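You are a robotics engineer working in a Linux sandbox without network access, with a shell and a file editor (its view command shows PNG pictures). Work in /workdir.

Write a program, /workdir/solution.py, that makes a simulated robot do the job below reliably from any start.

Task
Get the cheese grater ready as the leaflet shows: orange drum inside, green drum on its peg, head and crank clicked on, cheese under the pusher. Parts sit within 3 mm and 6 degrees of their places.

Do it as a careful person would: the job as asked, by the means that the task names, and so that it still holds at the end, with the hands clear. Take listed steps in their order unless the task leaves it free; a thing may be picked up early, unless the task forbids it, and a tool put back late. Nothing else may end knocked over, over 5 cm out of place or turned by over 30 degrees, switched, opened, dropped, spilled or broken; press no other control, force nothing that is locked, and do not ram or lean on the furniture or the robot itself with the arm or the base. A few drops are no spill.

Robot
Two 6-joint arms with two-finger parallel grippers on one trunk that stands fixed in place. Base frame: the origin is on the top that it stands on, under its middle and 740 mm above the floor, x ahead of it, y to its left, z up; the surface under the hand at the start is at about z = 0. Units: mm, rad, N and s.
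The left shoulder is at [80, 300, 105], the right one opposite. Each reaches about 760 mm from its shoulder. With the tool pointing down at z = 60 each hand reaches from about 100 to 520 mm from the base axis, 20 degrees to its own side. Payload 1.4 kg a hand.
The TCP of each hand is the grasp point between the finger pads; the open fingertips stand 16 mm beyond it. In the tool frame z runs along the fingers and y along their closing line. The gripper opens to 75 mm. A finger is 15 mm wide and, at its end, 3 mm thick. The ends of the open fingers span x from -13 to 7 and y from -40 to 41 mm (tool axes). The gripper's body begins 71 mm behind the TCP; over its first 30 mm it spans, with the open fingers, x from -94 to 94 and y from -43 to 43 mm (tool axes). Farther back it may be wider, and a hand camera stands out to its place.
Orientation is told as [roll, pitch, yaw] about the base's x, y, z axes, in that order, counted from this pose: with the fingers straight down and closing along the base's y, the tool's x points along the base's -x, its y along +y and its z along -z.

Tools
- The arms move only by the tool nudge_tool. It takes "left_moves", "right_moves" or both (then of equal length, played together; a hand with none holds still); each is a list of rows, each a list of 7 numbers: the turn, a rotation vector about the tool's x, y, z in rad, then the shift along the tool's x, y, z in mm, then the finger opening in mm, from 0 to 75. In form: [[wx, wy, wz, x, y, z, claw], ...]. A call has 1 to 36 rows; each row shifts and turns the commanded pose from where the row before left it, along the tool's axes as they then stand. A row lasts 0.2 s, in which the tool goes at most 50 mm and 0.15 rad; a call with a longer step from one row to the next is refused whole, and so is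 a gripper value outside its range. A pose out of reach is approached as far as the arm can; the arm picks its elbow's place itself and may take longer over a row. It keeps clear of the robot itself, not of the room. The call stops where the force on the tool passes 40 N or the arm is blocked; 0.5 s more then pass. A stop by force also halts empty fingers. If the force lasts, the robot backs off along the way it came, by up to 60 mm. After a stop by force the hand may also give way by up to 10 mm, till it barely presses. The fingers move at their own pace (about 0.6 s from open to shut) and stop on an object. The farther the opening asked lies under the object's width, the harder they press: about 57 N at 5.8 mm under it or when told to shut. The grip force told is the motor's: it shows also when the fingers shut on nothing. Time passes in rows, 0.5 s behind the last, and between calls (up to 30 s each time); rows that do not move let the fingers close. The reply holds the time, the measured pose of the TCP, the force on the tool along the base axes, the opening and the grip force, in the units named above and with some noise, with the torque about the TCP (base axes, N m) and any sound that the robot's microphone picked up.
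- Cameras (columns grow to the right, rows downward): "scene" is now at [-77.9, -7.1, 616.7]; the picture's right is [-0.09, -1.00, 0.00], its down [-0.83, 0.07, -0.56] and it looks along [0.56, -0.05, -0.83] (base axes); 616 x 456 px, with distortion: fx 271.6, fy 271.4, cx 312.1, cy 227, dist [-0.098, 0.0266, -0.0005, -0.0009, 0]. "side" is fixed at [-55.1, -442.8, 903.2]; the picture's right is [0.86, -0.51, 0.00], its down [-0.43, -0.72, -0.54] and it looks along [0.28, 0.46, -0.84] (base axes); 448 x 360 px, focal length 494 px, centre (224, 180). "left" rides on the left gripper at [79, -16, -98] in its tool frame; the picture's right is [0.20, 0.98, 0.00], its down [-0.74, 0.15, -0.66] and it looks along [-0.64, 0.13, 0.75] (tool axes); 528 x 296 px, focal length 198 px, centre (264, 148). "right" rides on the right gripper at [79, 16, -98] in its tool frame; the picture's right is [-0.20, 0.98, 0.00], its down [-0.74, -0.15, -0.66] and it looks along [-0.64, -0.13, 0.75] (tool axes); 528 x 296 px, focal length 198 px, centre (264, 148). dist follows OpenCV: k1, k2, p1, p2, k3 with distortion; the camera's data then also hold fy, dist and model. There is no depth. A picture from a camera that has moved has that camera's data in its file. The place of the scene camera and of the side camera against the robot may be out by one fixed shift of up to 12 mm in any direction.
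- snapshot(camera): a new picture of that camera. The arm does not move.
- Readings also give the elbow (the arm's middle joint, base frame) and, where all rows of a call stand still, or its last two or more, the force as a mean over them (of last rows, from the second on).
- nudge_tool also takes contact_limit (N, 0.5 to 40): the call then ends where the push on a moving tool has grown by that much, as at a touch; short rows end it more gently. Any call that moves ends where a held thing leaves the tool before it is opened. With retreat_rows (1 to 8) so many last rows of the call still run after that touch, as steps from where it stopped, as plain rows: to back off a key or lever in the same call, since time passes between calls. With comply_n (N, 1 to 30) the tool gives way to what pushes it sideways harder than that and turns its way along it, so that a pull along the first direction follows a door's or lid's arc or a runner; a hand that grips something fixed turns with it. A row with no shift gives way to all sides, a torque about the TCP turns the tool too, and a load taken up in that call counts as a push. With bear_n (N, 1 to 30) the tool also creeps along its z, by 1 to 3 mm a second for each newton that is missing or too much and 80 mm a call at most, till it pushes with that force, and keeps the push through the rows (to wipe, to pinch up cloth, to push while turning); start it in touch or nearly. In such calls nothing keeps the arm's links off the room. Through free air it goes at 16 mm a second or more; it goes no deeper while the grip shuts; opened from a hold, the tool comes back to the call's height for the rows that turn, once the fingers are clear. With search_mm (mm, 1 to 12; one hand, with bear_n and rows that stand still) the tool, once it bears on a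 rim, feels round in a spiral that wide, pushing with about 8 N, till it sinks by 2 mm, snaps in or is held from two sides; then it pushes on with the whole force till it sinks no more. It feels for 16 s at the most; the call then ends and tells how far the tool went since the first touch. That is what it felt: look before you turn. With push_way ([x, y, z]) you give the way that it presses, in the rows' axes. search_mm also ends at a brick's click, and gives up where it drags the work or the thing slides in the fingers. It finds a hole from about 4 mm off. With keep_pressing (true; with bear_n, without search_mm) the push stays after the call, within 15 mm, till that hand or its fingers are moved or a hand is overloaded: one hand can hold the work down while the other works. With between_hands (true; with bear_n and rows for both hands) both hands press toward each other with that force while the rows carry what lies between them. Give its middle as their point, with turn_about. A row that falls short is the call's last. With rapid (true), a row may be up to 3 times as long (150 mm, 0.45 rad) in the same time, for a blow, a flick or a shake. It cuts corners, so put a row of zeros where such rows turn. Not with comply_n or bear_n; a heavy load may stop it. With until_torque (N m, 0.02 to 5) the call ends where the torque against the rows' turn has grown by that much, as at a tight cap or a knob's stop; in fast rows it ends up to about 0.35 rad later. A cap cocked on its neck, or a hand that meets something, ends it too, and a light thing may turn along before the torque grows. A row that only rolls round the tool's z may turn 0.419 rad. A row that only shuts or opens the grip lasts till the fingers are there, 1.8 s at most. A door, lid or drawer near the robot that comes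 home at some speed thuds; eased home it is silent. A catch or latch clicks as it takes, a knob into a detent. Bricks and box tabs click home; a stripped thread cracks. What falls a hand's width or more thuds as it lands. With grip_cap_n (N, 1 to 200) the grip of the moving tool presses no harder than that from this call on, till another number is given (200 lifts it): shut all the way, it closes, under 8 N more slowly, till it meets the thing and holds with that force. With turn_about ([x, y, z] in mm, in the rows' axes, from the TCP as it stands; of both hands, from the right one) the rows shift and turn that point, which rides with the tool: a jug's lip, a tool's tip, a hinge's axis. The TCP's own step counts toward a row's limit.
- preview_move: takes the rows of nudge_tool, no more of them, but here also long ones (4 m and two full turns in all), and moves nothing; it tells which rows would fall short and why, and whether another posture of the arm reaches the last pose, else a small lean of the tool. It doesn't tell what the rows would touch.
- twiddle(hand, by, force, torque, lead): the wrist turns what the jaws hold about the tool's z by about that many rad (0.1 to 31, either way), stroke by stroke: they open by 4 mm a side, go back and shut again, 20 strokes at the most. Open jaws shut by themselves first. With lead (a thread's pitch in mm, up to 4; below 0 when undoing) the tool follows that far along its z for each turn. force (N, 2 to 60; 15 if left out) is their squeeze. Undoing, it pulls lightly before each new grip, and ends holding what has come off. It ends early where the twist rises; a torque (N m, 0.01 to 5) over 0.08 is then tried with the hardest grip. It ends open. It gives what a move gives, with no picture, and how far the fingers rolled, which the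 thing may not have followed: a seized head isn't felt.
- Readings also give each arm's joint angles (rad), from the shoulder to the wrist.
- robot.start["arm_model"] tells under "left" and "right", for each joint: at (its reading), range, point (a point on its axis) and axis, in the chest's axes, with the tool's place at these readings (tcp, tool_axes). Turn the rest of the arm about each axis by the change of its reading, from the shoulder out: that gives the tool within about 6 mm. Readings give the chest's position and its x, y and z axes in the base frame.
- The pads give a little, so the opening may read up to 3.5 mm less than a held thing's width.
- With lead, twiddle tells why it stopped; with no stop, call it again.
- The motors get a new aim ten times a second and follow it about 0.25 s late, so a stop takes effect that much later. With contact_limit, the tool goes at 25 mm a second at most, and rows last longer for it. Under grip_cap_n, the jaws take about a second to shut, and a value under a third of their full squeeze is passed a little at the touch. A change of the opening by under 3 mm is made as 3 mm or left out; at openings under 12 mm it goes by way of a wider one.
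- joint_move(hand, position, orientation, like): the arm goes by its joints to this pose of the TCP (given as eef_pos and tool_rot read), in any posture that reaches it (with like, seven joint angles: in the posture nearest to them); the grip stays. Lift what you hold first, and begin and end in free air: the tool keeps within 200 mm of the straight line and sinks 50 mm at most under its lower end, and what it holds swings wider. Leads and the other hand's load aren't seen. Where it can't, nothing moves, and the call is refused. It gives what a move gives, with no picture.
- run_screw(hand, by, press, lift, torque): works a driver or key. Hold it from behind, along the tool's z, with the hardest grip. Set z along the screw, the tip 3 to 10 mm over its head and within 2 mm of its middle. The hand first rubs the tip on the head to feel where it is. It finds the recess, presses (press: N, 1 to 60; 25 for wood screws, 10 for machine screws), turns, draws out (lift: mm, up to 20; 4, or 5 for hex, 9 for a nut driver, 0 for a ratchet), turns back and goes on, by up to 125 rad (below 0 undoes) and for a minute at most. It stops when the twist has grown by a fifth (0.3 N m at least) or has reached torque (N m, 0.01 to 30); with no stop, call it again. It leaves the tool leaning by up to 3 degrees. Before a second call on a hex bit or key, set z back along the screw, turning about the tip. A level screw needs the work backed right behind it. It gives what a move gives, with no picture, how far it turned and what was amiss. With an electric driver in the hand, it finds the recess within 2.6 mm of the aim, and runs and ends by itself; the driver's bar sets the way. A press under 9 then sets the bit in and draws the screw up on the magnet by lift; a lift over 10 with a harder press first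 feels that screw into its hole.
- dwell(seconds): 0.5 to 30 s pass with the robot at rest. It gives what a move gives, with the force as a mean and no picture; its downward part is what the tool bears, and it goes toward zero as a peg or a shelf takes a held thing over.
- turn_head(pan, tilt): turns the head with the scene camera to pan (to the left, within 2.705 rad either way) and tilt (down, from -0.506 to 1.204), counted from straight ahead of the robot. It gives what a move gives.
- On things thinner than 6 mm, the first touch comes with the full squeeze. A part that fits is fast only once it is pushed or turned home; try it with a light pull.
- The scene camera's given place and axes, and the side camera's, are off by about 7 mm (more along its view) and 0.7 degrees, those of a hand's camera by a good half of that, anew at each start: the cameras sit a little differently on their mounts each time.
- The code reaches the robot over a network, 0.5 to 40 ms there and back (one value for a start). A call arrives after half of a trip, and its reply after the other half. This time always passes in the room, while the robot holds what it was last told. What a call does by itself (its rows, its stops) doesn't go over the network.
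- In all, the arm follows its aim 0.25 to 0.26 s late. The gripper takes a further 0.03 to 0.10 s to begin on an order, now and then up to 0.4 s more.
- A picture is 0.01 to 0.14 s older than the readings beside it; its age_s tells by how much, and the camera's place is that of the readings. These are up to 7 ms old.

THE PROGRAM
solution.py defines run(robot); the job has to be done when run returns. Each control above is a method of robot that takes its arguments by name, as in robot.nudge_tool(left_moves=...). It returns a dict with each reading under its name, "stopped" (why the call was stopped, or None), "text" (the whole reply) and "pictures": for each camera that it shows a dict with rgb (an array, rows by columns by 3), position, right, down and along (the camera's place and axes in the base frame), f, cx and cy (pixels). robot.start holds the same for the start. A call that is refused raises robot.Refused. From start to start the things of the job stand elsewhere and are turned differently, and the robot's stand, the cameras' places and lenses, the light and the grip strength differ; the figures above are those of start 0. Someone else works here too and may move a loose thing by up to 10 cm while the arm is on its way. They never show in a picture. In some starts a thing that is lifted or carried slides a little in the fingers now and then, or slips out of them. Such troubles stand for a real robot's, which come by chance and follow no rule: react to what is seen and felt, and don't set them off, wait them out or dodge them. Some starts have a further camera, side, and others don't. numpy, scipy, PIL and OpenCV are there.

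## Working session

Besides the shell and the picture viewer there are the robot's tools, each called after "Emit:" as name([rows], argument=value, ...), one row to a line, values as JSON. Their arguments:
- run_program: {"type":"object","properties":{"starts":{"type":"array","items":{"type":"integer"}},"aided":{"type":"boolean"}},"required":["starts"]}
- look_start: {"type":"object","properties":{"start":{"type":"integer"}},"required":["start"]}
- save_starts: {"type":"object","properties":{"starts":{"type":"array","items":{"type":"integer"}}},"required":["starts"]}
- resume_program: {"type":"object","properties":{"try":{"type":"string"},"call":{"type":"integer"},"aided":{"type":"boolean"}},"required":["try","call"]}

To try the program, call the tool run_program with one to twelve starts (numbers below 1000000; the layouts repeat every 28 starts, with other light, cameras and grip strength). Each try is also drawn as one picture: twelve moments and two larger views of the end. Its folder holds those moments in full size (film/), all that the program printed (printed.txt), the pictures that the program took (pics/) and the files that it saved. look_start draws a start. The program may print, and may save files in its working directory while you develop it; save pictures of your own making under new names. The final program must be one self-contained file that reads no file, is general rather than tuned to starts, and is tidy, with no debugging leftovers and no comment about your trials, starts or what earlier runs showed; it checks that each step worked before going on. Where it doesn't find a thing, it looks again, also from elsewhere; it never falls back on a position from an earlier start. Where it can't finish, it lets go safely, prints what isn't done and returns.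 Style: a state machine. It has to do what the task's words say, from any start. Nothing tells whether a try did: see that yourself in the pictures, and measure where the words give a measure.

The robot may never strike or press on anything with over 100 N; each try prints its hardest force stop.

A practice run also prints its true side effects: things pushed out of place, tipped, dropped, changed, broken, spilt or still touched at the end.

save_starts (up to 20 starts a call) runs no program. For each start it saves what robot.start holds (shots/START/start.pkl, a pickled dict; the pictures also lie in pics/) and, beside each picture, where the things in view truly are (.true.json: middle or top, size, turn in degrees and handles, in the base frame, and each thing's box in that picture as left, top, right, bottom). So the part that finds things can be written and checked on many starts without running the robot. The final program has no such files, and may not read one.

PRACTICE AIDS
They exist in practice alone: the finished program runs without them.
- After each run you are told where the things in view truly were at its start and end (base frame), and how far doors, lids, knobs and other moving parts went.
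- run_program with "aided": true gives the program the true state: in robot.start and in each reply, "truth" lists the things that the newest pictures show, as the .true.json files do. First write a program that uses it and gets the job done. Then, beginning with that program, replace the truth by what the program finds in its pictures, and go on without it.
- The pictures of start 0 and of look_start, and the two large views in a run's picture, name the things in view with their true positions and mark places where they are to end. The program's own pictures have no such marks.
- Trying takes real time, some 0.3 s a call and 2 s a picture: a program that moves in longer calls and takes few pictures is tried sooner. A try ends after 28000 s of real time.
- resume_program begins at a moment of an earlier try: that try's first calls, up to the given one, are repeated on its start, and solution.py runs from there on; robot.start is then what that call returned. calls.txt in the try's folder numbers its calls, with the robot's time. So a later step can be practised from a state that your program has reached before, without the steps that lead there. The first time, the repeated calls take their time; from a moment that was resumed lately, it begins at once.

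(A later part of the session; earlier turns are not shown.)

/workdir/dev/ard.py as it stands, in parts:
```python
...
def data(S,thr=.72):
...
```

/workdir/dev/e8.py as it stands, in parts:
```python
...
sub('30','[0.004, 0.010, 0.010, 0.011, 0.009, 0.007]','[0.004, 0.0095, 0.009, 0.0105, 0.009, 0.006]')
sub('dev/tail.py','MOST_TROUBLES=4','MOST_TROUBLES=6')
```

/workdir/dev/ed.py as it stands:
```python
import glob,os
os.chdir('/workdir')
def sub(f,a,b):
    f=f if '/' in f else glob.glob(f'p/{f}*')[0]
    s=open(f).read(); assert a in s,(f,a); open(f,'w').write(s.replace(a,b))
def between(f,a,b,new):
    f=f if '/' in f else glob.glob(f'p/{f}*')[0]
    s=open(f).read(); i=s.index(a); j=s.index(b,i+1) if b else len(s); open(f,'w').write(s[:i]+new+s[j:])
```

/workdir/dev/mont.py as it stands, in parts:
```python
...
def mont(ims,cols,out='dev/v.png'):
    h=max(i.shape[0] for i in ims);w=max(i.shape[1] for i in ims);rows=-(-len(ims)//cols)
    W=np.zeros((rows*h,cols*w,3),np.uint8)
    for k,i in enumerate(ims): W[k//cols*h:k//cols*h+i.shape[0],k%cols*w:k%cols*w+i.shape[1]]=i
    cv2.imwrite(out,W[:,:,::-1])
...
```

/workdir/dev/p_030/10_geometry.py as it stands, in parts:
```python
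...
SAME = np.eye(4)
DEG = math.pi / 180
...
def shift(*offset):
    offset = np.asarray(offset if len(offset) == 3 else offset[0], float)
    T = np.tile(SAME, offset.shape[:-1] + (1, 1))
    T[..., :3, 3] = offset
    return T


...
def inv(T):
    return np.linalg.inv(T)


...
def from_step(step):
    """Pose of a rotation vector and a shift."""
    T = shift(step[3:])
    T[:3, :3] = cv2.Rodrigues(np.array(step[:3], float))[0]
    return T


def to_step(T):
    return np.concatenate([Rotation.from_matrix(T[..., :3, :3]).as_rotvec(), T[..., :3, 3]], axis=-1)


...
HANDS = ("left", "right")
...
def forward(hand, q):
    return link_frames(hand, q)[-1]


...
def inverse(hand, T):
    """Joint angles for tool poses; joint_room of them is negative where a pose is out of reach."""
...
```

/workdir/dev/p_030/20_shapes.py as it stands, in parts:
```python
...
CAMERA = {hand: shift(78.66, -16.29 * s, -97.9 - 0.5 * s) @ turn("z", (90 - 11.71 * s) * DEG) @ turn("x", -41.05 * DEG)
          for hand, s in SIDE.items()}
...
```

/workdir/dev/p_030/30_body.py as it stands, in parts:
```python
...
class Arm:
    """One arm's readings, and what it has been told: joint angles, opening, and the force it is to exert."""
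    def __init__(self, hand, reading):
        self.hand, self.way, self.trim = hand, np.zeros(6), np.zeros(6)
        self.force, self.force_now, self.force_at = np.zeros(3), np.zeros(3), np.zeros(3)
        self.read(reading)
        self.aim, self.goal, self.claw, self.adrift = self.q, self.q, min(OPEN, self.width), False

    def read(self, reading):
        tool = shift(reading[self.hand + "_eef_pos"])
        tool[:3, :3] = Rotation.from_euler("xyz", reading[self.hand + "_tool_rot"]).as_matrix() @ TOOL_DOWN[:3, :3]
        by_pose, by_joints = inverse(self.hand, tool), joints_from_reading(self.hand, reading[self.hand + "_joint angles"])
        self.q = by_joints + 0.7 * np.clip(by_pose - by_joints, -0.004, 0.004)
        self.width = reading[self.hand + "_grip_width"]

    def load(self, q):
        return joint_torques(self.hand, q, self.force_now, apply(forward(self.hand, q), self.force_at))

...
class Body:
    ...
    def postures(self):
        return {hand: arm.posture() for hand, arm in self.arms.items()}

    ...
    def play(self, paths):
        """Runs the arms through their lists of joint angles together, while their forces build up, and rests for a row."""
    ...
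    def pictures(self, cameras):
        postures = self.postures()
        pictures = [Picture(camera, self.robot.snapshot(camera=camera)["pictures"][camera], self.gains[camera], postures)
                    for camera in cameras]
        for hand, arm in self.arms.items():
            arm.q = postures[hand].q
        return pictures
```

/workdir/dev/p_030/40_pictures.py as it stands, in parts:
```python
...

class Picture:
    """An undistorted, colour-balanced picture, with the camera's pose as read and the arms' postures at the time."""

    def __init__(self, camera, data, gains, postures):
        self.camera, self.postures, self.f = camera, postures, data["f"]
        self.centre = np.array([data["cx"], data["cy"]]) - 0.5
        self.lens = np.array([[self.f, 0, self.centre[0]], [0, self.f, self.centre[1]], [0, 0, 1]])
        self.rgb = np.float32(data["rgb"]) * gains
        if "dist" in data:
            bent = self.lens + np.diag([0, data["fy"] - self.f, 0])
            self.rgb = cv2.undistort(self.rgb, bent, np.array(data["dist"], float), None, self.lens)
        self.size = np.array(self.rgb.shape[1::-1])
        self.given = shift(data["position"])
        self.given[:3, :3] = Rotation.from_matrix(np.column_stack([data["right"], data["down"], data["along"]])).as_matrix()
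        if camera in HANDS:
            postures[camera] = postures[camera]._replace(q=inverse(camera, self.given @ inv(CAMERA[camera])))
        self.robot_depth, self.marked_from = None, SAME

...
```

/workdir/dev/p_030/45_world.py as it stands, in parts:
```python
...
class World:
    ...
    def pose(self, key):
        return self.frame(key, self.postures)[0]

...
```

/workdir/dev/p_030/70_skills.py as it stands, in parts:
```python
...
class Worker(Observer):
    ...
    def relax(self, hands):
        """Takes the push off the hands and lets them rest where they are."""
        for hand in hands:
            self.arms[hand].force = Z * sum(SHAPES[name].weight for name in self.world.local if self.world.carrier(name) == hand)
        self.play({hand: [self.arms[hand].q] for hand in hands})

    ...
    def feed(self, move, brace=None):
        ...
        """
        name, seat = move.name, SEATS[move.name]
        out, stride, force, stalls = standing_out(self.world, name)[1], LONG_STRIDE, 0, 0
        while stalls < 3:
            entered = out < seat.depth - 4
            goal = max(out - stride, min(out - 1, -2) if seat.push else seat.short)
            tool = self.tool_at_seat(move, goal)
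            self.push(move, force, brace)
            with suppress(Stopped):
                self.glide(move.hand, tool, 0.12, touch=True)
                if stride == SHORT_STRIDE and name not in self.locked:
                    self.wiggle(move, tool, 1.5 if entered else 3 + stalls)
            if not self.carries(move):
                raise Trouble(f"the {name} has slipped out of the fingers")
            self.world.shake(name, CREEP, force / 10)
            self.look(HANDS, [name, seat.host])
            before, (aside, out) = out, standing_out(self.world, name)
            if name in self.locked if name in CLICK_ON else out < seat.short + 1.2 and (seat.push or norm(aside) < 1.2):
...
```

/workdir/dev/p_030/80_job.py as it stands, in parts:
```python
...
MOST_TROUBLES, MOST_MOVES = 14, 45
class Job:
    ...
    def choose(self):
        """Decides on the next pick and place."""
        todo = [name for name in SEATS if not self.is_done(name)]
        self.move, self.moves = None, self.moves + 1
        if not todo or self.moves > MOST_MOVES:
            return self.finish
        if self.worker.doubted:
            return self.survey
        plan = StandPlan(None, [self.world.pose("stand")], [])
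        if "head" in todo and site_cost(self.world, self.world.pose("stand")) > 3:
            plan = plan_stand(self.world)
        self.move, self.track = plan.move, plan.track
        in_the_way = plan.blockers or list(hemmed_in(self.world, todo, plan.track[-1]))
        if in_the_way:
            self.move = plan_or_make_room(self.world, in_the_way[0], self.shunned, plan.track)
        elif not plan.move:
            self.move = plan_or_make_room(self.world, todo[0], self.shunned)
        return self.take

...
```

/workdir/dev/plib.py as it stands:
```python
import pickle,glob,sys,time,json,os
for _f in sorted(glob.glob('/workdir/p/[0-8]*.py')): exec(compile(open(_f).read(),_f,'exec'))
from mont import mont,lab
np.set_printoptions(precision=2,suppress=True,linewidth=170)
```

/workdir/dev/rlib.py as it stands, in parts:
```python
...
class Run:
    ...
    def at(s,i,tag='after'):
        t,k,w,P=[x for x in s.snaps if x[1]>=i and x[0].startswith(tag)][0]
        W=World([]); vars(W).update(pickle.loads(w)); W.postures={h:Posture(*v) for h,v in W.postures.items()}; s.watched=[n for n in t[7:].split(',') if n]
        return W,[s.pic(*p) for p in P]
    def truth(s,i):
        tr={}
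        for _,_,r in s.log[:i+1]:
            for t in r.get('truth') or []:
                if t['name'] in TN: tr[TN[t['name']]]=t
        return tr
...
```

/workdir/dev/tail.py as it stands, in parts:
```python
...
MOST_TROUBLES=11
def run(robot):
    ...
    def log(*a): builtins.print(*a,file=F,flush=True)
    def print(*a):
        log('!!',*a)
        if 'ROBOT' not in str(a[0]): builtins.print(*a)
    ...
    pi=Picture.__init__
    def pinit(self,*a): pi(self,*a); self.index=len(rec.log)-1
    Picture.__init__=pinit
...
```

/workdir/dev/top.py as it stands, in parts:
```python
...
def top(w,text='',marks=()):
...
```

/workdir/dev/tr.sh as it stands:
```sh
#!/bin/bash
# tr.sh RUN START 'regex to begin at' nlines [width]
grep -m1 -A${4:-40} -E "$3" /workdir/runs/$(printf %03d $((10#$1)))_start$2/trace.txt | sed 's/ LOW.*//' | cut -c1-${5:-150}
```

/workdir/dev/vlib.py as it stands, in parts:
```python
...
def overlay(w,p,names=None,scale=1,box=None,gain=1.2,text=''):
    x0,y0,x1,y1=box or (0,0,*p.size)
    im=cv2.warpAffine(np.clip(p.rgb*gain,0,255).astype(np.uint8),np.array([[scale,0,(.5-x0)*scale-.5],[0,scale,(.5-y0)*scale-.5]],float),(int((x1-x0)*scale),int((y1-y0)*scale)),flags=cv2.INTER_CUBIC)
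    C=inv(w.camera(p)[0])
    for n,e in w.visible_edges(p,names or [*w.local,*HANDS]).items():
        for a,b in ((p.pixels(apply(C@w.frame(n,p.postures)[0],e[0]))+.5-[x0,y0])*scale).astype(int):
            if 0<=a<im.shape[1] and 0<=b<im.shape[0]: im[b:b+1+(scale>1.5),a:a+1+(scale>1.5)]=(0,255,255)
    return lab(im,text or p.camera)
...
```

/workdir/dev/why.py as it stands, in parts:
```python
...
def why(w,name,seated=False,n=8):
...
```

```bash
cd /workdir/dev; cat > mount.py <<'E'
from vlib import *
np.set_printoptions(precision=2,suppress=True,linewidth=200)
for d in sorted(glob.glob('/workdir/runs/030_*')+glob.glob('/workdir/runs/029_*')):
    try: log,_=pickle.load(open(d+'/log.pkl','rb'))
    except Exception as e: continue
    arms={h:Arm(h,log[0][2]) for h in HANDS}; M={h:[] for h in HANDS}; sync={h:[] for h in HANDS}
    for n,a,r in log:
        if 'left_eef_pos' in r:
            for A in arms.values(): A.read(r)
        for c,p in r['pictures'].items():
            if c in HANDS:
                G=shift(p['position']); G[:3,:3]=Rotation.from_matrix(np.column_stack([p['right'],p['down'],p['along']])).as_matrix()
                s=to_step(inv(CAMERA[c])@inv(forward(c,arms[c].q))@G); s[:3]/=DEG
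                M[c].append(s); sync[c].append(n)
    for h in HANDS:
        m=np.array(M[h]); print(d[-11:],h[0],len(m),set(sync[h]),'first',m[0],'med',np.median(m,0),'sd',m.std(0))
E
OMP_NUM_THREADS=1 python3 mount.py
```

```text
029_start44 l 116 {'start', 'snapshot'} first [-0.08 -0.07 -0.04 -0.42  0.48  0.11] med [-0.04  0.    0.02 -0.08  0.17  0.69] sd [0.04 0.04 0.06 0.37 0.28 0.32]
029_start44 r 125 {'start', 'snapshot'} first [-0.06 -0.01 -0.01  0.74 -0.67 -0.61] med [-0.01  0.03 -0.04  0.66 -0.33 -0.22] sd [0.04 0.05 0.04 0.62 0.49 0.57]
029_start46 l 110 {'start', 'snapshot'} first [-0.01 -0.03  0.06 -0.16 -0.24 -0.03] med [-0.   -0.05  0.03 -0.26  0.11  0.4 ] sd [0.05 0.04 0.04 0.23 0.32 0.3 ]
029_start46 r 116 {'start', 'snapshot'} first [-0.   -0.05  0.02  0.8   0.32  0.06] med [-0.   -0.04 -0.    0.41 -0.17  0.22] sd [0.04 0.05 0.05 0.39 0.28 0.32]
029_start49 l 204 {'start', 'snapshot'} first [ 0.05 -0.05 -0.1  -0.03  0.29  0.24] med [-0.06  0.03 -0.05  0.15  0.06  0.09] sd [0.06 0.05 0.04 0.27 0.2  0.24]
029_start49 r 208 {'start', 'snapshot'} first [-0.03 -0.03 -0.15 -1.18  0.02  0.13] med [ 0.07  0.05 -0.03 -0.06  0.06 -0.82] sd [0.08 0.05 0.05 0.5  0.47 0.53]
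029_start50 l 101 {'start', 'snapshot'} first [ 0.03  0.09  0.09  0.29 -0.11 -0.01] med [ 0.05 -0.02  0.08 -0.16  0.2  -0.07] sd [0.08 0.06 0.07 0.34 0.23 0.32]
029_start50 r 98 {'start', 'snapshot'} first [ 0.05  0.04  0.08 -0.21  0.84  0.68] med [-0.03 -0.05  0.09 -0.78 -0.05  0.18] sd [0.07 0.05 0.04 0.59 0.36 0.53]
029_start52 l 100 {'start', 'snapshot'} first [-0.   -0.1   0.06 -0.48  0.44  0.29] med [ 0.01 -0.04  0.01  0.    0.2   0.58] sd [0.03 0.04 0.03 0.35 0.27 0.26]
029_start52 r 127 {'start', 'snapshot'} first [-0.01 -0.03  0.08  0.8  -0.88 -0.37] med [-0.   -0.04  0.01  0.68 -0.24 -0.16] sd [0.03 0.04 0.03 0.56 0.39 0.58]
029_start53 l 119 {'start', 'snapshot'} first [ 0.09  0.13 -0.09  0.43  0.67  0.15] med [ 0.04  0.11 -0.03  0.13  0.31 -0.03] sd [0.04 0.05 0.06 0.24 0.25 0.38]
029_start53 r 107 {'start', 'snapshot'} first [ 0.06  0.14 -0.06 -0.85 -0.07  0.44] med [ 0.05  0.1   0.05 -0.85  0.1  -0.65] sd [0.07 0.07 0.07 0.56 0.69 0.61]
029_start54 l 134 {'start', 'snapshot'} first [0.07 0.03 0.01 0.69 0.2  0.02] med [ 0.02  0.03 -0.01  0.21  0.23  0.11] sd [0.03 0.04 0.03 0.28 0.25 0.33]
029_start54 r 105 {'start', 'snapshot'} first [ 0.06  0.04 -0.06 -1.17  0.17  0.36] med [ 0.03  0.02  0.01 -0.89  0.23 -0.34] sd [0.04 0.03 0.04 0.64 0.47 0.7 ]
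029_start56 l 123 {'start', 'snapshot'} first [ 0.04 -0.07  0.04  0.21 -0.39 -0.23] med [ 0.02 -0.05  0.01 -0.31  0.11  0.11] sd [0.04 0.04 0.03 0.3  0.24 0.22]
029_start56 r 119 {'start', 'snapshot'} first [ 0.06 -0.06  0.04  0.17  0.65  0.53] med [ 0.   -0.03  0.02 -0.51 -0.07  0.25] sd [0.03 0.04 0.04 0.52 0.41 0.42]
029_start61 l 114 {'start', 'snapshot'} first [ 0.11  0.09 -0.05 -0.45  0.16  0.22] med [ 0.02  0.07 -0.06  0.04  0.29  0.58] sd [0.05 0.04 0.04 0.42 0.28 0.32]
029_start61 r 125 {'start', 'snapshot'} first [ 0.05  0.03 -0.08 -0.05 -0.99 -0.64] med [ 0.06  0.06 -0.01  0.79 -0.43 -0.75] sd [0.04 0.05 0.06 0.89 0.46 0.45]
029_start63 l 91 {'start', 'snapshot'} first [ 0.12 -0.11 -0.03  0.45  0.06 -0.36] med [-0.05 -0.08 -0.08 -0.07  0.18 -0.12] sd [0.12 0.09 0.09 0.37 0.29 0.26]
029_start63 r 125 {'start', 'snapshot'} first [ 0.17 -0.14 -0.03 -0.79  0.61  0.61] med [ 0.12 -0.1   0.04 -0.98 -0.01 -0.  ] sd [0.09 0.1  0.08 0.76 0.57 0.57]
029_start64 l 109 {'start', 'snapshot'} first [-0.02 -0.01 -0.02  0.5   0.25  0.21] med [0.01 0.03 0.01 0.18 0.13 0.19] sd [0.03 0.04 0.03 0.21 0.21 0.22]
029_start64 r 123 {'start', 'snapshot'} first [ 0.02  0.03 -0.04 -1.01  0.1   0.02] med [ 0.    0.03 -0.   -0.43  0.34 -0.68] sd [0.03 0.04 0.04 0.45 0.47 0.58]
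029_start65 l 104 {'start', 'snapshot'} first [ 0.07 -0.02  0.01  0.17 -0.17 -0.15] med [-0.02 -0.01 -0.05 -0.17  0.11  0.15] sd [0.07 0.06 0.04 0.3  0.26 0.25]
029_start65 r 108 {'start', 'snapshot'} first [ 0.05 -0.02 -0.04  0.07  0.75  0.75] med [ 0.08 -0.02  0.   -0.57  0.06  0.38] sd [0.06 0.04 0.05 0.47 0.36 0.48]
030_start57 l 111 {'start', 'snapshot'} first [ 0.02 -0.   -0.01 -0.45  0.12  0.27] med [ 0.01 -0.01  0.01 -0.09  0.12  0.57] sd [0.03 0.03 0.03 0.38 0.27 0.28]
030_start57 r 127 {'start', 'snapshot'} first [ 0.   -0.02  0.01  0.7  -0.49 -0.24] med [-0.01  0.02  0.01  0.58 -0.33 -0.18] sd [0.03 0.03 0.03 0.48 0.4  0.43]
030_start58 l 123 {'start', 'snapshot'} first [-0.02  0.02  0.   -0.08 -0.06  0.41] med [-0.02 -0.   -0.02  0.24  0.1   0.36] sd [0.03 0.04 0.03 0.23 0.24 0.23]
030_start58 r 140 {'start', 'snapshot'} first [ 0.04 -0.03  0.01 -0.38 -0.05 -0.38] med [ 0.02 -0.   -0.03 -0.07  0.07 -0.79] sd [0.04 0.04 0.04 0.49 0.4  0.45]
030_start59 l 120 {'start', 'snapshot'} first [ 0.07  0.03 -0.03 -0.58  0.03 -0.16] med [ 0.01  0.07 -0.07 -0.13  0.24  0.74] sd [0.05 0.04 0.04 0.32 0.2  0.35]
030_start59 r 115 {'start', 'snapshot'} first [ 0.06  0.02 -0.1   1.05 -0.35 -0.06] med [ 0.07  0.05  0.01  0.69 -0.45  0.03] sd [0.06 0.05 0.07 0.49 0.41 0.47]
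030_start60 l 95 {'start', 'snapshot'} first [-0.03 -0.11  0.05 -0.26 -0.2  -0.13] med [-0.07 -0.02 -0.01 -0.29  0.18  0.23] sd [0.05 0.05 0.05 0.24 0.22 0.24]
030_start60 r 109 {'start', 'snapshot'} first [-0.05 -0.08 -0.05  0.35  0.34  0.51] med [ 0.03 -0.05 -0.05 -0.2  -0.02  0.26] sd [0.06 0.05 0.05 0.53 0.35 0.22]
030_start62 l 98 {'start', 'snapshot'} first [ 0.08  0.01 -0.   -0.4   0.11  0.17] med [ 0.02 -0.   -0.05 -0.27 -0.    0.67] sd [0.05 0.04 0.04 0.42 0.28 0.28]
030_start62 r 144 {'start', 'snapshot'} first [ 0.08 -0.11 -0.04  0.86 -0.29 -0.43] med [ 0.05 -0.04  0.01  0.56 -0.21  0.06] sd [0.06 0.05 0.05 0.51 0.5  0.45]
030_start68 l 135 {'start', 'snapshot'} first [ 0.09  0.   -0.07 -0.14 -0.31 -0.36] med [ 0.03  0.02 -0.05 -0.24  0.2   0.1 ] sd [0.05 0.04 0.04 0.34 0.24 0.31]
030_start68 r 116 {'start', 'snapshot'} first [ 0.05  0.02 -0.01 -0.03  0.76  0.84] med [ 0.06  0.01  0.01 -0.58 -0.18  0.48] sd [0.05 0.05 0.05 0.51 0.41 0.52]
030_start73 l 133 {'start', 'snapshot'} first [-0.03  0.11  0.08 -0.12 -0.21 -0.4 ] med [ 0.02 -0.02  0.04  0.01  0.07  0.  ] sd [0.05 0.06 0.04 0.28 0.21 0.21]
030_start73 r 124 {'start', 'snapshot'} first [ 0.05  0.08  0.07 -0.05  0.88  2.01] med [-0.03 -0.01 -0.01 -0.24 -0.09  1.05] sd [0.05 0.06 0.05 0.55 0.44 0.42]
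030_start77 l 114 {'start', 'snapshot'} first [ 0.07 -0.01 -0.   -0.31  0.12  0.25] med [ 0.02 -0.01 -0.05  0.11  0.11  0.46] sd [0.05 0.05 0.05 0.37 0.29 0.24]
030_start77 r 111 {'start', 'snapshot'} first [ 0.05 -0.02 -0.05 -0.25 -0.64 -0.61] med [ 0.06 -0.03  0.02  0.32  0.06 -0.74] sd [0.05 0.05 0.05 0.64 0.42 0.49]
030_start79 l 107 {'start', 'snapshot'} first [ 0.07 -0.02  0.15 -0.29  0.21  0.35] med [ 0.07 -0.13  0.03  0.18  0.14  0.6 ] sd [0.06 0.05 0.07 0.28 0.28 0.27]
030_start79 r 151 {'start', 'snapshot'} first [ 0.09 -0.02  0.14  0.19 -0.64 -0.66] med [-0.01 -0.11  0.08  0.62 -0.2  -0.41] sd [0.06 0.06 0.06 0.54 0.44 0.51]
030_start84 l 120 {'start', 'snapshot'} first [ 0.04 -0.03  0.01 -0.01  0.41  0.19] med [ 0.02 -0.02  0.    0.18  0.24  0.35] sd [0.03 0.04 0.03 0.33 0.3  0.27]
030_start84 r 115 {'start', 'snapshot'} first [ 0.03 -0.02  0.04 -0.56 -0.62 -0.53] med [ 0.   -0.01  0.01 -0.16  0.13 -0.92] sd [0.03 0.03 0.03 0.68 0.5  0.54]
030_start91 l 128 {'start', 'snapshot'} first [ 0.03  0.   -0.04 -0.12 -0.31 -0.3 ] med [ 0.01  0.02 -0.05 -0.2  -0.05  0.31] sd [0.05 0.05 0.04 0.25 0.26 0.33]
030_start91 r 167 {'start', 'snapshot'} first [ 0.09 -0.02 -0.06  0.62  0.33  0.29] med [ 0.05 -0.   -0.    0.15 -0.09  0.25] sd [0.05 0.05 0.05 0.4  0.38 0.26]
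030_start93 l 537 {'start', 'snapshot'} first [-0.02  0.03  0.   -0.58  0.08  0.04] med [-0.03  0.01  0.01 -0.46 -0.12  0.92] sd [0.03 0.03 0.03 0.34 0.24 0.25]
030_start93 r 671 {'start', 'snapshot'} first [ 0.    0.06 -0.04  0.58 -0.68  3.51] med [-0.    0.03 -0.03  0.9  -0.39  4.12] sd [0.03 0.03 0.03 0.33 0.24 0.57]
```

```bash
cd /workdir/dev; cat > /tmp/e1.py <<'E'
from ed import *
sub('30','''        self.read(reading)
        self.aim, self.goal''','''        self.mounts = []
        self.read(reading)
        self.aim, self.goal''')
sub('30','''    def load(self, q):''','''    def read_camera(self, camera):
        """The pose that comes with a picture is newer than the readings. All such poses together tell the camera's mount."""
        self.mounts.append(to_step(inv(forward(self.hand, self.q) @ CAMERA[self.hand]) @ camera))
        self.q = inverse(self.hand, camera @ inv(CAMERA[self.hand] @ from_step(np.mean(self.mounts, axis=0))))

    def load(self, q):''')
between('30','''        postures = self.postures()
        pictures = [Picture''',None,'''        shots = {camera: self.robot.snapshot(camera=camera)["pictures"][camera] for camera in cameras}
        for hand in shots.keys() & HANDS:
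            self.arms[hand].read_camera(camera_pose(shots[hand]))
        return [Picture(camera, data, self.gains[camera], self.postures()) for camera, data in shots.items()]


''')
between('40','''        self.given = shift(data["position"])''','''        self.robot_depth, self.marked_from''','')
sub('40','''        self.robot_depth, self.marked_from = None, SAME''','''        self.given, self.robot_depth, self.marked_from = camera_pose(data), None, SAME''')
sub('40','''class Picture:''','''def camera_pose(data):
    T = shift(data["position"])
    T[:3, :3] = Rotation.from_matrix(np.column_stack([data["right"], data["down"], data["along"]])).as_matrix()
    return T


class Picture:''')
sub('dev/tail.py','self.index=len(rec.log)-1','self.index=max(i for i in range(max(0,len(rec.log)-5),len(rec.log)) if self.camera in rec.log[i][2]["pictures"])')
sub('80','''        if not todo or self.moves > MOST_MOVES:''','''        if not todo or self.moves > MOST_MOVES or self.troubles >= MOST_TROUBLES:''')
sub('70','''        self.play({hand: [self.arms[hand].q] for hand in hands})''','''        with suppress(Stopped):
            self.play({hand: [self.arms[hand].q] for hand in hands})''')
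E
PYTHONPATH=. python3 /tmp/e1.py; cat why.py top.py; bash tr.sh 030 73 'orange|!!' 40 220
```

```text
from top import *
def why(w,name,seated=False,n=8):
    sh=SHAPES[name]; T=place_of(w,name) if seated else w.pose(name); rows=[]
    for h in HANDS:
        sp=Space(w,h,PARKED*MIRROR[OTHER[h]]); c,_=grip_costs(sp,name,T[None],seated=seated)
        for k,g in enumerate(sh.grips):
            for tw in sh.twins:
                t=T@tw@g.pose
                if t[2,2]>.2: continue
                q=sp.joints(np.array([t,t@BACK,shift(0,0,LIFT)@t])); jr=joint_room(q)
                cl=sp.clearance(q,g.opening,('board',name))
                rows.append((min(jr.min()*100,cl.min()),h,k,t[:3,2],jr,cl,c[0,k]))
    for r in sorted(rows,key=lambda r:-r[0])[:n]: print(*r[1:])
if __name__=='__main__': why(load(sys.argv[1]),sys.argv[2])
"""top view of a world"""
from fake import *
def load(s):
    W=World([]); vars(W).update(pickle.load(open(f'/tmp/fw{s}.pkl','rb'))); W.postures={h:Posture(*v) for h,v in W.postures.items()}; return W
def top(w,text='',marks=()):
    k=.5; im=np.full((330,600,3),235,np.uint8); P=lambda p:np.int32(np.c_[(560-p[...,1].ravel())*k,(640-p[...,0].ravel())*k])
    col={'stand':(200,60,60),'green drum':(0,160,0),'orange drum':(255,140,0),'head':(130,0,0),'cheese':(230,200,0),'cup':(150,150,160),'crank':(200,0,200),'pusher':(90,90,255),'board':(220,200,160),'leaflet':(190,190,190)}
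    for n in sorted(w.local,key=lambda n:(n!='board',n!='stand')):
        m=SHAPES[n].mesh
        for t in apply(w.pose(n),m.vertices)[m.faces]: cv2.fillConvexPoly(im,P(t),col[n])
    for h in HANDS: cv2.fillConvexPoly(im,P(apply(BASE[h],rectangle(72,200,0))),(0,0,0))
    for m in marks: cv2.circle(im,tuple(P(np.array(m[:3]))[0]),int(m[3]*k) if len(m)>3 else 2,(0,0,0),1)
    cv2.line(im,tuple(P(np.array([0,w.walls[1]]))[0]),tuple(P(np.array([700,w.walls[1]]))[0]),(0,0,0),2)
    cv2.putText(im,text,(5,15),0,.5,(0,0,0)); return im
if __name__=='__main__': mont([top(load(s),s) for s in sys.argv[1:]],2,'/workdir/dev/v.png')
  found orange drum  err(0.4 3.5 0.7) dyaw 0.0 tilt 1.1/0
  found head  err(1.5 4.8 -1.0) dyaw 0.9 tilt 0.5/0
  found cheese  err(4.2 4.3 -0.4) dyaw -0.1 tilt 0.2/0
  found leaflet  err(-14.2 6.2 3.3) dyaw -0.0 tilt 0.0/0
  found cup  err(1.9 5.3 0.2) dyaw 0.0 tilt 0.2/0
  found crank  err(4.0 4.1 -0.1) dyaw -0.6 tilt 0.3/0
  found pusher  err(1.6 3.1 1.4) dyaw 1.9 tilt 84.8/85
  walls [738. 592.]
CHOOSE [33] t=77 cpu=25
TAKE [33] t=77 cpu=26 cup left seated=True cost 0.2 w4 at(42.1 -1.6 50.7) z(0.3 0.1 -1.0)->(0.2 -0.1 -1.0) (400.9 156.4 12.2)->(282.3 27.5 29.9)
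  [35] cup 0.89/218 err(2.1 5.3 0.5) dyaw 0.0 tilt 0.3/0
  [37] cup 0.90/239 err(2.5 6.5 0.2) dyaw 0.0 tilt 0.3/0
  [39] cup 0.87/247 err(2.8 6.6 0.2) dyaw 0.0 tilt 0.3/0
  [40] claw left 0 -> 4.0 force 58.7
  [42] cup 0.77/215 err(3.8 6.3 0.2) dyaw 0.0 tilt 3.5/4
FIT [42] t=114 cpu=27
  [46] cup 0.84/283 aside(0.1 3.1 0.0) out 34.6 ang 0.4 TRUE(0.4 2.7 34.0) err(2.9 4.3 0.9) dyaw 0.0 tilt 0.5/1
  [46] stand 0.84/360 err(3.4 4.2 0.3) dyaw 0.1 tilt 0.1/0
    line up
  [49] cup 0.82/281 aside(-0.6 1.2 0.0) out 19.5 ang 0.3 TRUE(0.4 0.7 19.0) err(2.4 4.4 0.9) dyaw 0.0 tilt 0.3/1
  [49] stand 0.84/349 err(3.4 4.1 0.4) dyaw 0.0 tilt 0.0/0
  [52] cup 0.84/278 aside(-0.6 1.1 0.0) out 17.0 ang 0.4 TRUE(0.4 0.7 17.0) err(2.4 4.4 0.5) dyaw 0.0 tilt 0.4/1
  [52] stand 0.85/350 err(3.4 4.1 0.5) dyaw -0.0 tilt 0.0/0
  [55] cup 0.81/265 aside(0.1 -0.0 -0.0) out 4.0 ang 0.3 TRUE(0.4 -0.3 4.0) err(3.1 4.2 0.6) dyaw 0.0 tilt 0.4/1
  [55] stand 0.84/356 err(3.5 4.1 0.5) dyaw -0.1 tilt 0.1/0
  [58] cup 0.76/265 aside(0.3 0.1 -0.0) out 0.2 ang 0.2 TRUE(0.4 -0.3 0.0) err(3.4 4.5 0.9) dyaw 0.0 tilt 0.3/1
  [58] stand 0.85/357 err(3.5 4.1 0.6) dyaw -0.1 tilt 0.1/0
RELEASE [59] t=134 cpu=31
  [61] claw left 8 -> 8.0 force 0.0
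  [62] claw left 30 -> 30.0 force 0.1
  [65] cup 0.80/315 aside(-0.0 -0.2 -0.0) out 0.5 ang 0.3 TRUE(0.4 -0.3 0.0) err(3.1 4.4 1.3) dyaw 0.0 tilt 0.2/0
CHOOSE [65] t=140 cpu=31
TAKE [65] t=140 cpu=33 green drum right seated=True cost 0.1 w54 at(-2.1 0.0 81.6) z(0.3 0.1 -0.9)->(0.2 0.2 -0.9) (399.4 -182.5 12.4)->(371.5 -56.2 30.5)
  [68] green drum 0.78/198 err(4.3 4.0 0.2) dyaw 0.0 tilt 0.7/0
  [70] green drum 0.82/262 err(4.5 3.9 0.5) dyaw 0.0 tilt 0.6/0
  [72] green drum 0.84/259 err(4.6 3.9 0.7) dyaw 0.0 tilt 0.6/0
  [73] claw right 0 -> 52.5 force 57.9
  [75] green drum 0.75/231 err(5.6 3.7 0.4) dyaw 0.0 tilt 0.4/1
FIT [75] t=160 cpu=34
  [79] green drum 0.75/298 aside(1.2 -4.6 -0.0) out 45.1 ang 0.6 TRUE(0.9 -3.8 44.5) err(4.1 3.7 1.4) dyaw 0.0 tilt 0.4/0
  [79] stand 0.72/240 err(3.6 4.1 0.8) dyaw 0.1 tilt 0.2/0
```

```bash
cd /workdir/dev; cat tr.sh; grep -n -A14 'TAKE.*orange' ../runs/030_start73/trace.txt | cut -c1-200 | head -40; tail -12 ../runs/030_start73/trace.txt | cut -c1-200
```

```text
#!/bin/bash
# tr.sh RUN START 'regex to begin at' nlines [width]
grep -m1 -A${4:-40} -E "$3" /workdir/runs/$(printf %03d $((10#$1)))_start$2/trace.txt | sed 's/ LOW.*//' | cut -c1-${5:-150}
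133:TAKE [190] t=307 cpu=57 orange drum left seated=False cost 9.2 w54 at(-2.1 0.0 60.6) z(0.2 0.2 -0.9)->(0.3 0.1 -0.9) (229.1 297.1 14.1)->(410.0 405.0 0.0)
134-  [193] orange drum 0.76/219 err(1.1 3.4 1.5) dyaw 0.0 tilt 0.6/0
135-  [195] orange drum 0.81/290 err(1.1 3.5 1.5) dyaw 0.0 tilt 0.5/0
136-  [196] claw left 0 -> 52.5 force 57.5
137-  [198] orange drum 0.83/271 err(0.8 3.9 1.8) dyaw 0.0 tilt 0.5/0
138-SET_ASIDE [198] t=328 cpu=59
139-  [200] orange drum 0.78/271 err(1.1 5.5 1.5) dyaw 0.0 tilt 0.1/1
140-  [202] orange drum 0.76/272 err(0.4 4.5 1.6) dyaw 0.0 tilt 0.2/1
141-RELEASE [203] t=335 cpu=59
142-  [205] claw left 58 -> 58.5 force 0.0
143-  [206] claw left 75 -> 75.0 force 0.1
144-  [209] orange drum 0.75/243 err(0.8 5.7 1.2) dyaw 0.0 tilt 0.5/0
145-CHOOSE [209] t=341 cpu=59
146:TAKE [209] t=341 cpu=61 orange drum left seated=False cost 5.9 w54 at(-5.6 0.0 78.1) z(0.9 0.3 -0.3)->(-0.2 0.4 -0.9) (408.3 404.8 1.8)->(282.6 450.2 29.4)
147-  [211] orange drum 0.81/159 err(0.6 5.5 1.5) dyaw 0.0 tilt 0.5/0
148-  [213] orange drum 0.77/237 err(0.3 5.5 1.8) dyaw 0.0 tilt 0.4/0
149-  [215] orange drum 0.79/237 err(-0.1 5.5 1.8) dyaw 0.0 tilt 0.3/0
150-  [217] orange drum 0.78/215 err(-1.4 5.3 1.8) dyaw 0.0 tilt 0.3/0
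151-  [219] claw left 0 -> 52.5 force 57.8
152-  [221] orange drum 0.76/223 err(-1.5 5.2 2.8) dyaw 0.0 tilt 0.7/0
153-SET_ASIDE [221] t=358 cpu=62
154-  [223] orange drum 0.76/221 err(-0.7 4.4 1.6) dyaw 0.0 tilt 91.2/91
155-  [225] orange drum 0.77/218 err(-1.3 4.7 1.4) dyaw 0.0 tilt 91.2/91
156-RELEASE [226] t=369 cpu=63
157-  [228] claw left 58 -> 58.5 force 0.0
158-  [229] claw left 75 -> 75.0 force 0.0
159-  [232] orange drum 0.77/182 err(-0.2 4.7 1.1) dyaw 0.0 tilt 91.8/91
160-CHOOSE [232] t=374 cpu=63
161:TAKE [232] t=374 cpu=64 orange drum left seated=True cost 1.6 w58 at(-6.3 0.0 -1.9) z(0.6 -0.1 -0.8)->(0.0 -0.6 -0.8) (279.3 450.8 29.9)->(281.4 5.3 157.5)
162-  [234] orange drum 0.74/224 err(-0.3 4.3 1.6) dyaw 0.0 tilt 91.1/91
163-  [236] orange drum 0.75/224 err(-0.2 4.2 1.7) dyaw 0.0 tilt 90.8/91
164-  [238] orange drum 0.68/283 err(-0.3 4.2 1.6) dyaw 0.0 tilt 90.9/91
165-  [239] claw left 0 -> 57.0 force 58.2
166-!!   [240] ROBOT stopped in row 8 (left hand): the held thing left the tool; the commanded pose is now the measured one []
167-!! take: stopped in row 8 (left hand): the held thing left the tool; the commanded pose is now the measured one
168-RECOVER [240] t=386 cpu=65
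169-  [243] claw left 62 -> 61.8 force 0.0
170-  [244] claw left 75 -> 74.8 force 0.1
171-SURVEY [245] t=393 cpu=65
172-  [276] green drum 0.65/895 aside(0.1 -0.0 -0.0) out 0.1 ang 0.2 TRUE(0.9 0.2 0.5) err(1.5 3.9 0.6) dyaw 0.0 tilt 0.4/0
!! choose: no way to grip and place the orange drum
RECOVER [555] t=1103 cpu=141
FINISH [556] t=1108 cpu=141
REPORT [556] t=1108 cpu=141
!! Not done: orange drum, crank, cheese, pusher
  END cup  aside(0.8 -0.8 -0.0) out -0.3 ang 0.2 TRUE(1.4 -0.3 0.0) err(0.5 3.1 1.5) dyaw 0.0 tilt 0.3/0
  END green drum  aside(0.2 -0.0 -0.0) out -0.4 ang 0.1 TRUE(0.9 0.2 0.5) err(1.2 3.8 0.4) dyaw 0.0 tilt 0.4/0
  END head  aside(-0.1 0.2 0.0) out -1.4 ang 0.7 TRUE(0.3 -0.1 0.1) err(1.4 3.4 0.2) dyaw -0.1 tilt 0.2/0
  END orange drum  err(-0.3 4.8 0.4) dyaw 0.0 tilt 90.5/92
  END crank  err(1.9 3.4 0.6) dyaw -0.4 tilt 0.5/0
  END cheese  err(2.3 3.6 0.7) dyaw 0.1 tilt 0.8/0
  END pusher  err(-0.1 2.7 1.7) dyaw -0.8 tilt 84.8/85
```

```bash
cd /workdir/dev; cat > /tmp/w73.py <<'E'
from why import *
from rlib import Run
np.set_printoptions(precision=2,suppress=True,linewidth=200)
R=Run(30,73); w,P=R.at(R.snaps[-1][1])
print(w.pose('orange drum'),w.walls,R.truth(len(R.log))['orange drum'])
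pickle.dump({**vars(w),'postures':{h:tuple(p) for h,p in w.postures.items()}},open('/tmp/fw73.pkl','wb'))
why(w,'orange drum',n=14)
im=top(w,'73'); p=[p for p in P if p.camera=='scene'][0]
mont([im,overlay(w,p)]+[overlay(w,p) for p in P if p.camera=='left'][:2],2,'/workdir/dev/v.png')
E
PYTHONPATH=. OMP_NUM_THREADS=1 python3 /tmp/w73.py
```

```text
Traceback (most recent call last):
  File "/tmp/w73.py", line 1, in <module>
    from why import *
  File "/workdir/dev/why.py", line 1, in <module>
    from top import *
  File "/workdir/dev/top.py", line 2, in <module>
    from fake import *
  File "/workdir/dev/fake.py", line 2, in <module>
    import plib
  File "/workdir/dev/plib.py", line 2, in <module>
    for _f in sorted(glob.glob('/workdir/p/[0-8]*.py')): exec(compile(open(_f).read(),_f,'exec'))
                                                         ~~~~^^^^^^^^^^^^^^^^^^^^^^^^^^^^^^^^^^^^
  File "/workdir/p/00_head.py", line 16, in <module>
    import cv2
ModuleNotFoundError: No module named 'cv2'
```

View /workdir/dev/v.png

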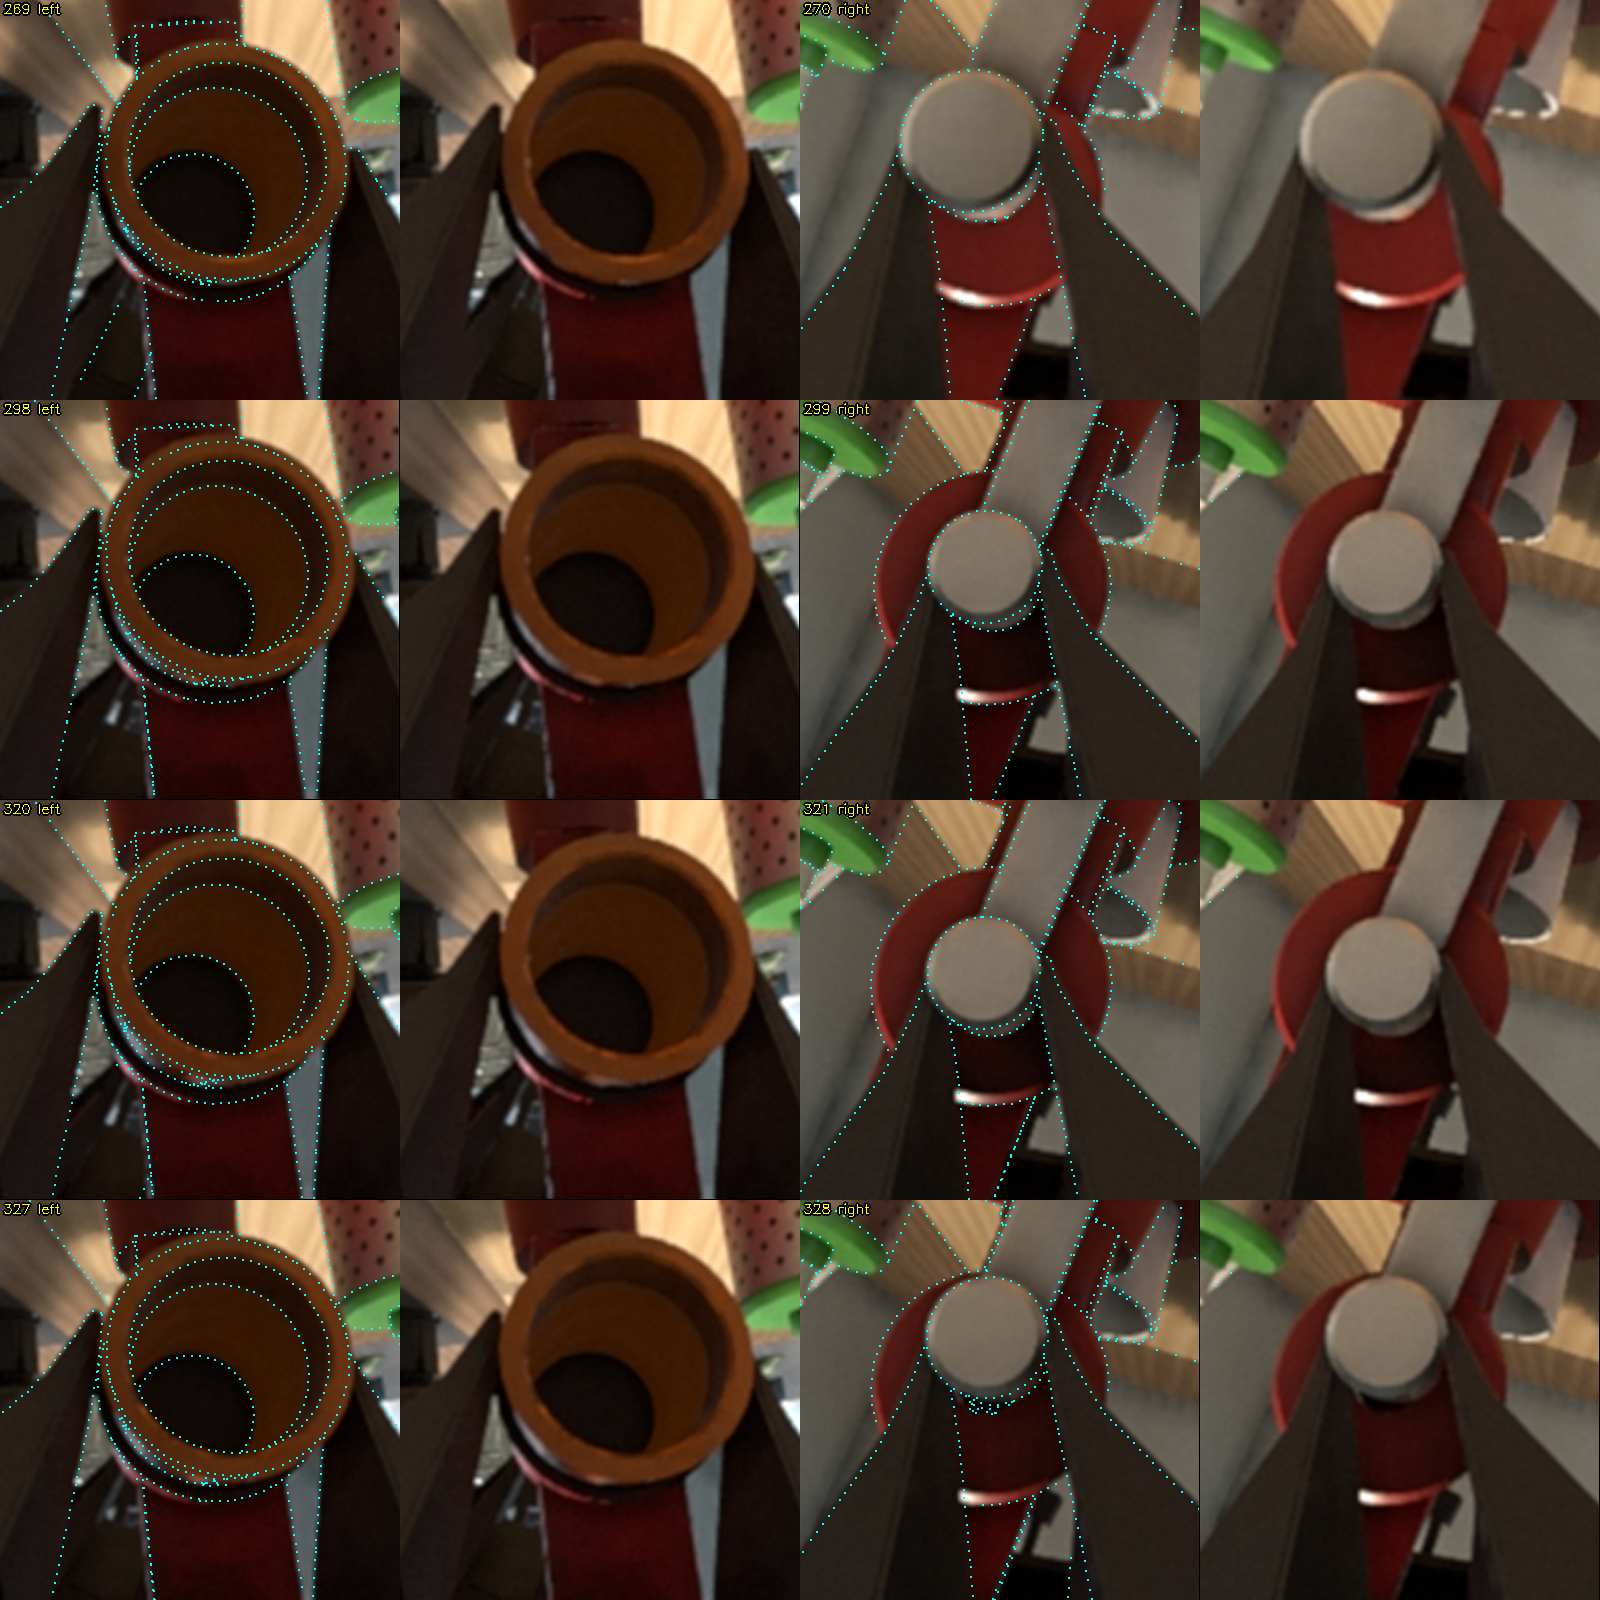

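```bash
cd /workdir/dev; cp /tmp/w73.py w73.py; OMP_NUM_THREADS=1 python3 w73.py; grep -n "read_camera" ../p/*.py
```

```text
[[  0.44   0.01   0.9  332.28]
 [  0.9    0.01  -0.44 578.24]
 [ -0.02   1.    -0.01  28.86]
 [  0.     0.     0.     1.  ]] [738. 592.] {'name': 'coarse drum', 'centre': [387.0, 547.0, 28.0], 'size': [58.0, 58.0, 121.0], 'yaw': 62.0, 'tilt': 92, 'foot_top_z': [-15.0, 70.0]}
left 0 [ 0.36  0.36 -0.86] [1.07 0.95 0.96] [-1.96 19.46 -1.96] inf
left 1 [ 0.21  0.44 -0.87] [0.98 0.79 0.82] [-2.38 24.   -2.38] inf
left 2 [ 0.05  0.51 -0.86] [0.8  0.6  0.64] [-2.64 27.89 -2.64] inf
left 4 [-0.27  0.6  -0.75] [0.33 0.07 0.18] [-2.69 33.26 -2.69] inf
left 3 [-0.11  0.56 -0.82] [0.59 0.36 0.44] [-2.75 31.   -2.75] inf
left 2 [-0.06  0.29 -0.95] [0.46 0.24 0.29] [-4.47 13.18 -4.47] inf
left 3 [-0.21  0.36 -0.91] [0.27 0.01 0.1 ] [-4.78 16.68 -4.78] inf
left 1 [ 0.1   0.22 -0.97] [0.62 0.43 0.46] [-6.66  6.64 -6.66] inf
left 0 [ 0.25  0.14 -0.96] [0.76 0.58 0.6 ] [-10.95  -2.42 -10.95] inf
left 21 [ 0.36  0.36 -0.86] [1.03 0.97 0.98] [-11.14  10.29 -11.14] inf
left 22 [ 0.21  0.44 -0.87] [1.02 0.82 0.85] [-11.56  14.82 -11.56] inf
left 23 [ 0.05  0.51 -0.86] [0.85 0.65 0.69] [-11.82  18.71 -11.82] inf
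left 25 [-0.27  0.6  -0.75] [0.42 0.16 0.27] [-11.87  24.09 -11.87] inf
left 24 [-0.11  0.56 -0.82] [0.66 0.43 0.5 ] [-11.93  21.83 -11.93] inf
../p/30_body.py:39:    def read_camera(self, camera):
../p/30_body.py:130:            self.arms[hand].read_camera(camera_pose(shots[hand]))
```

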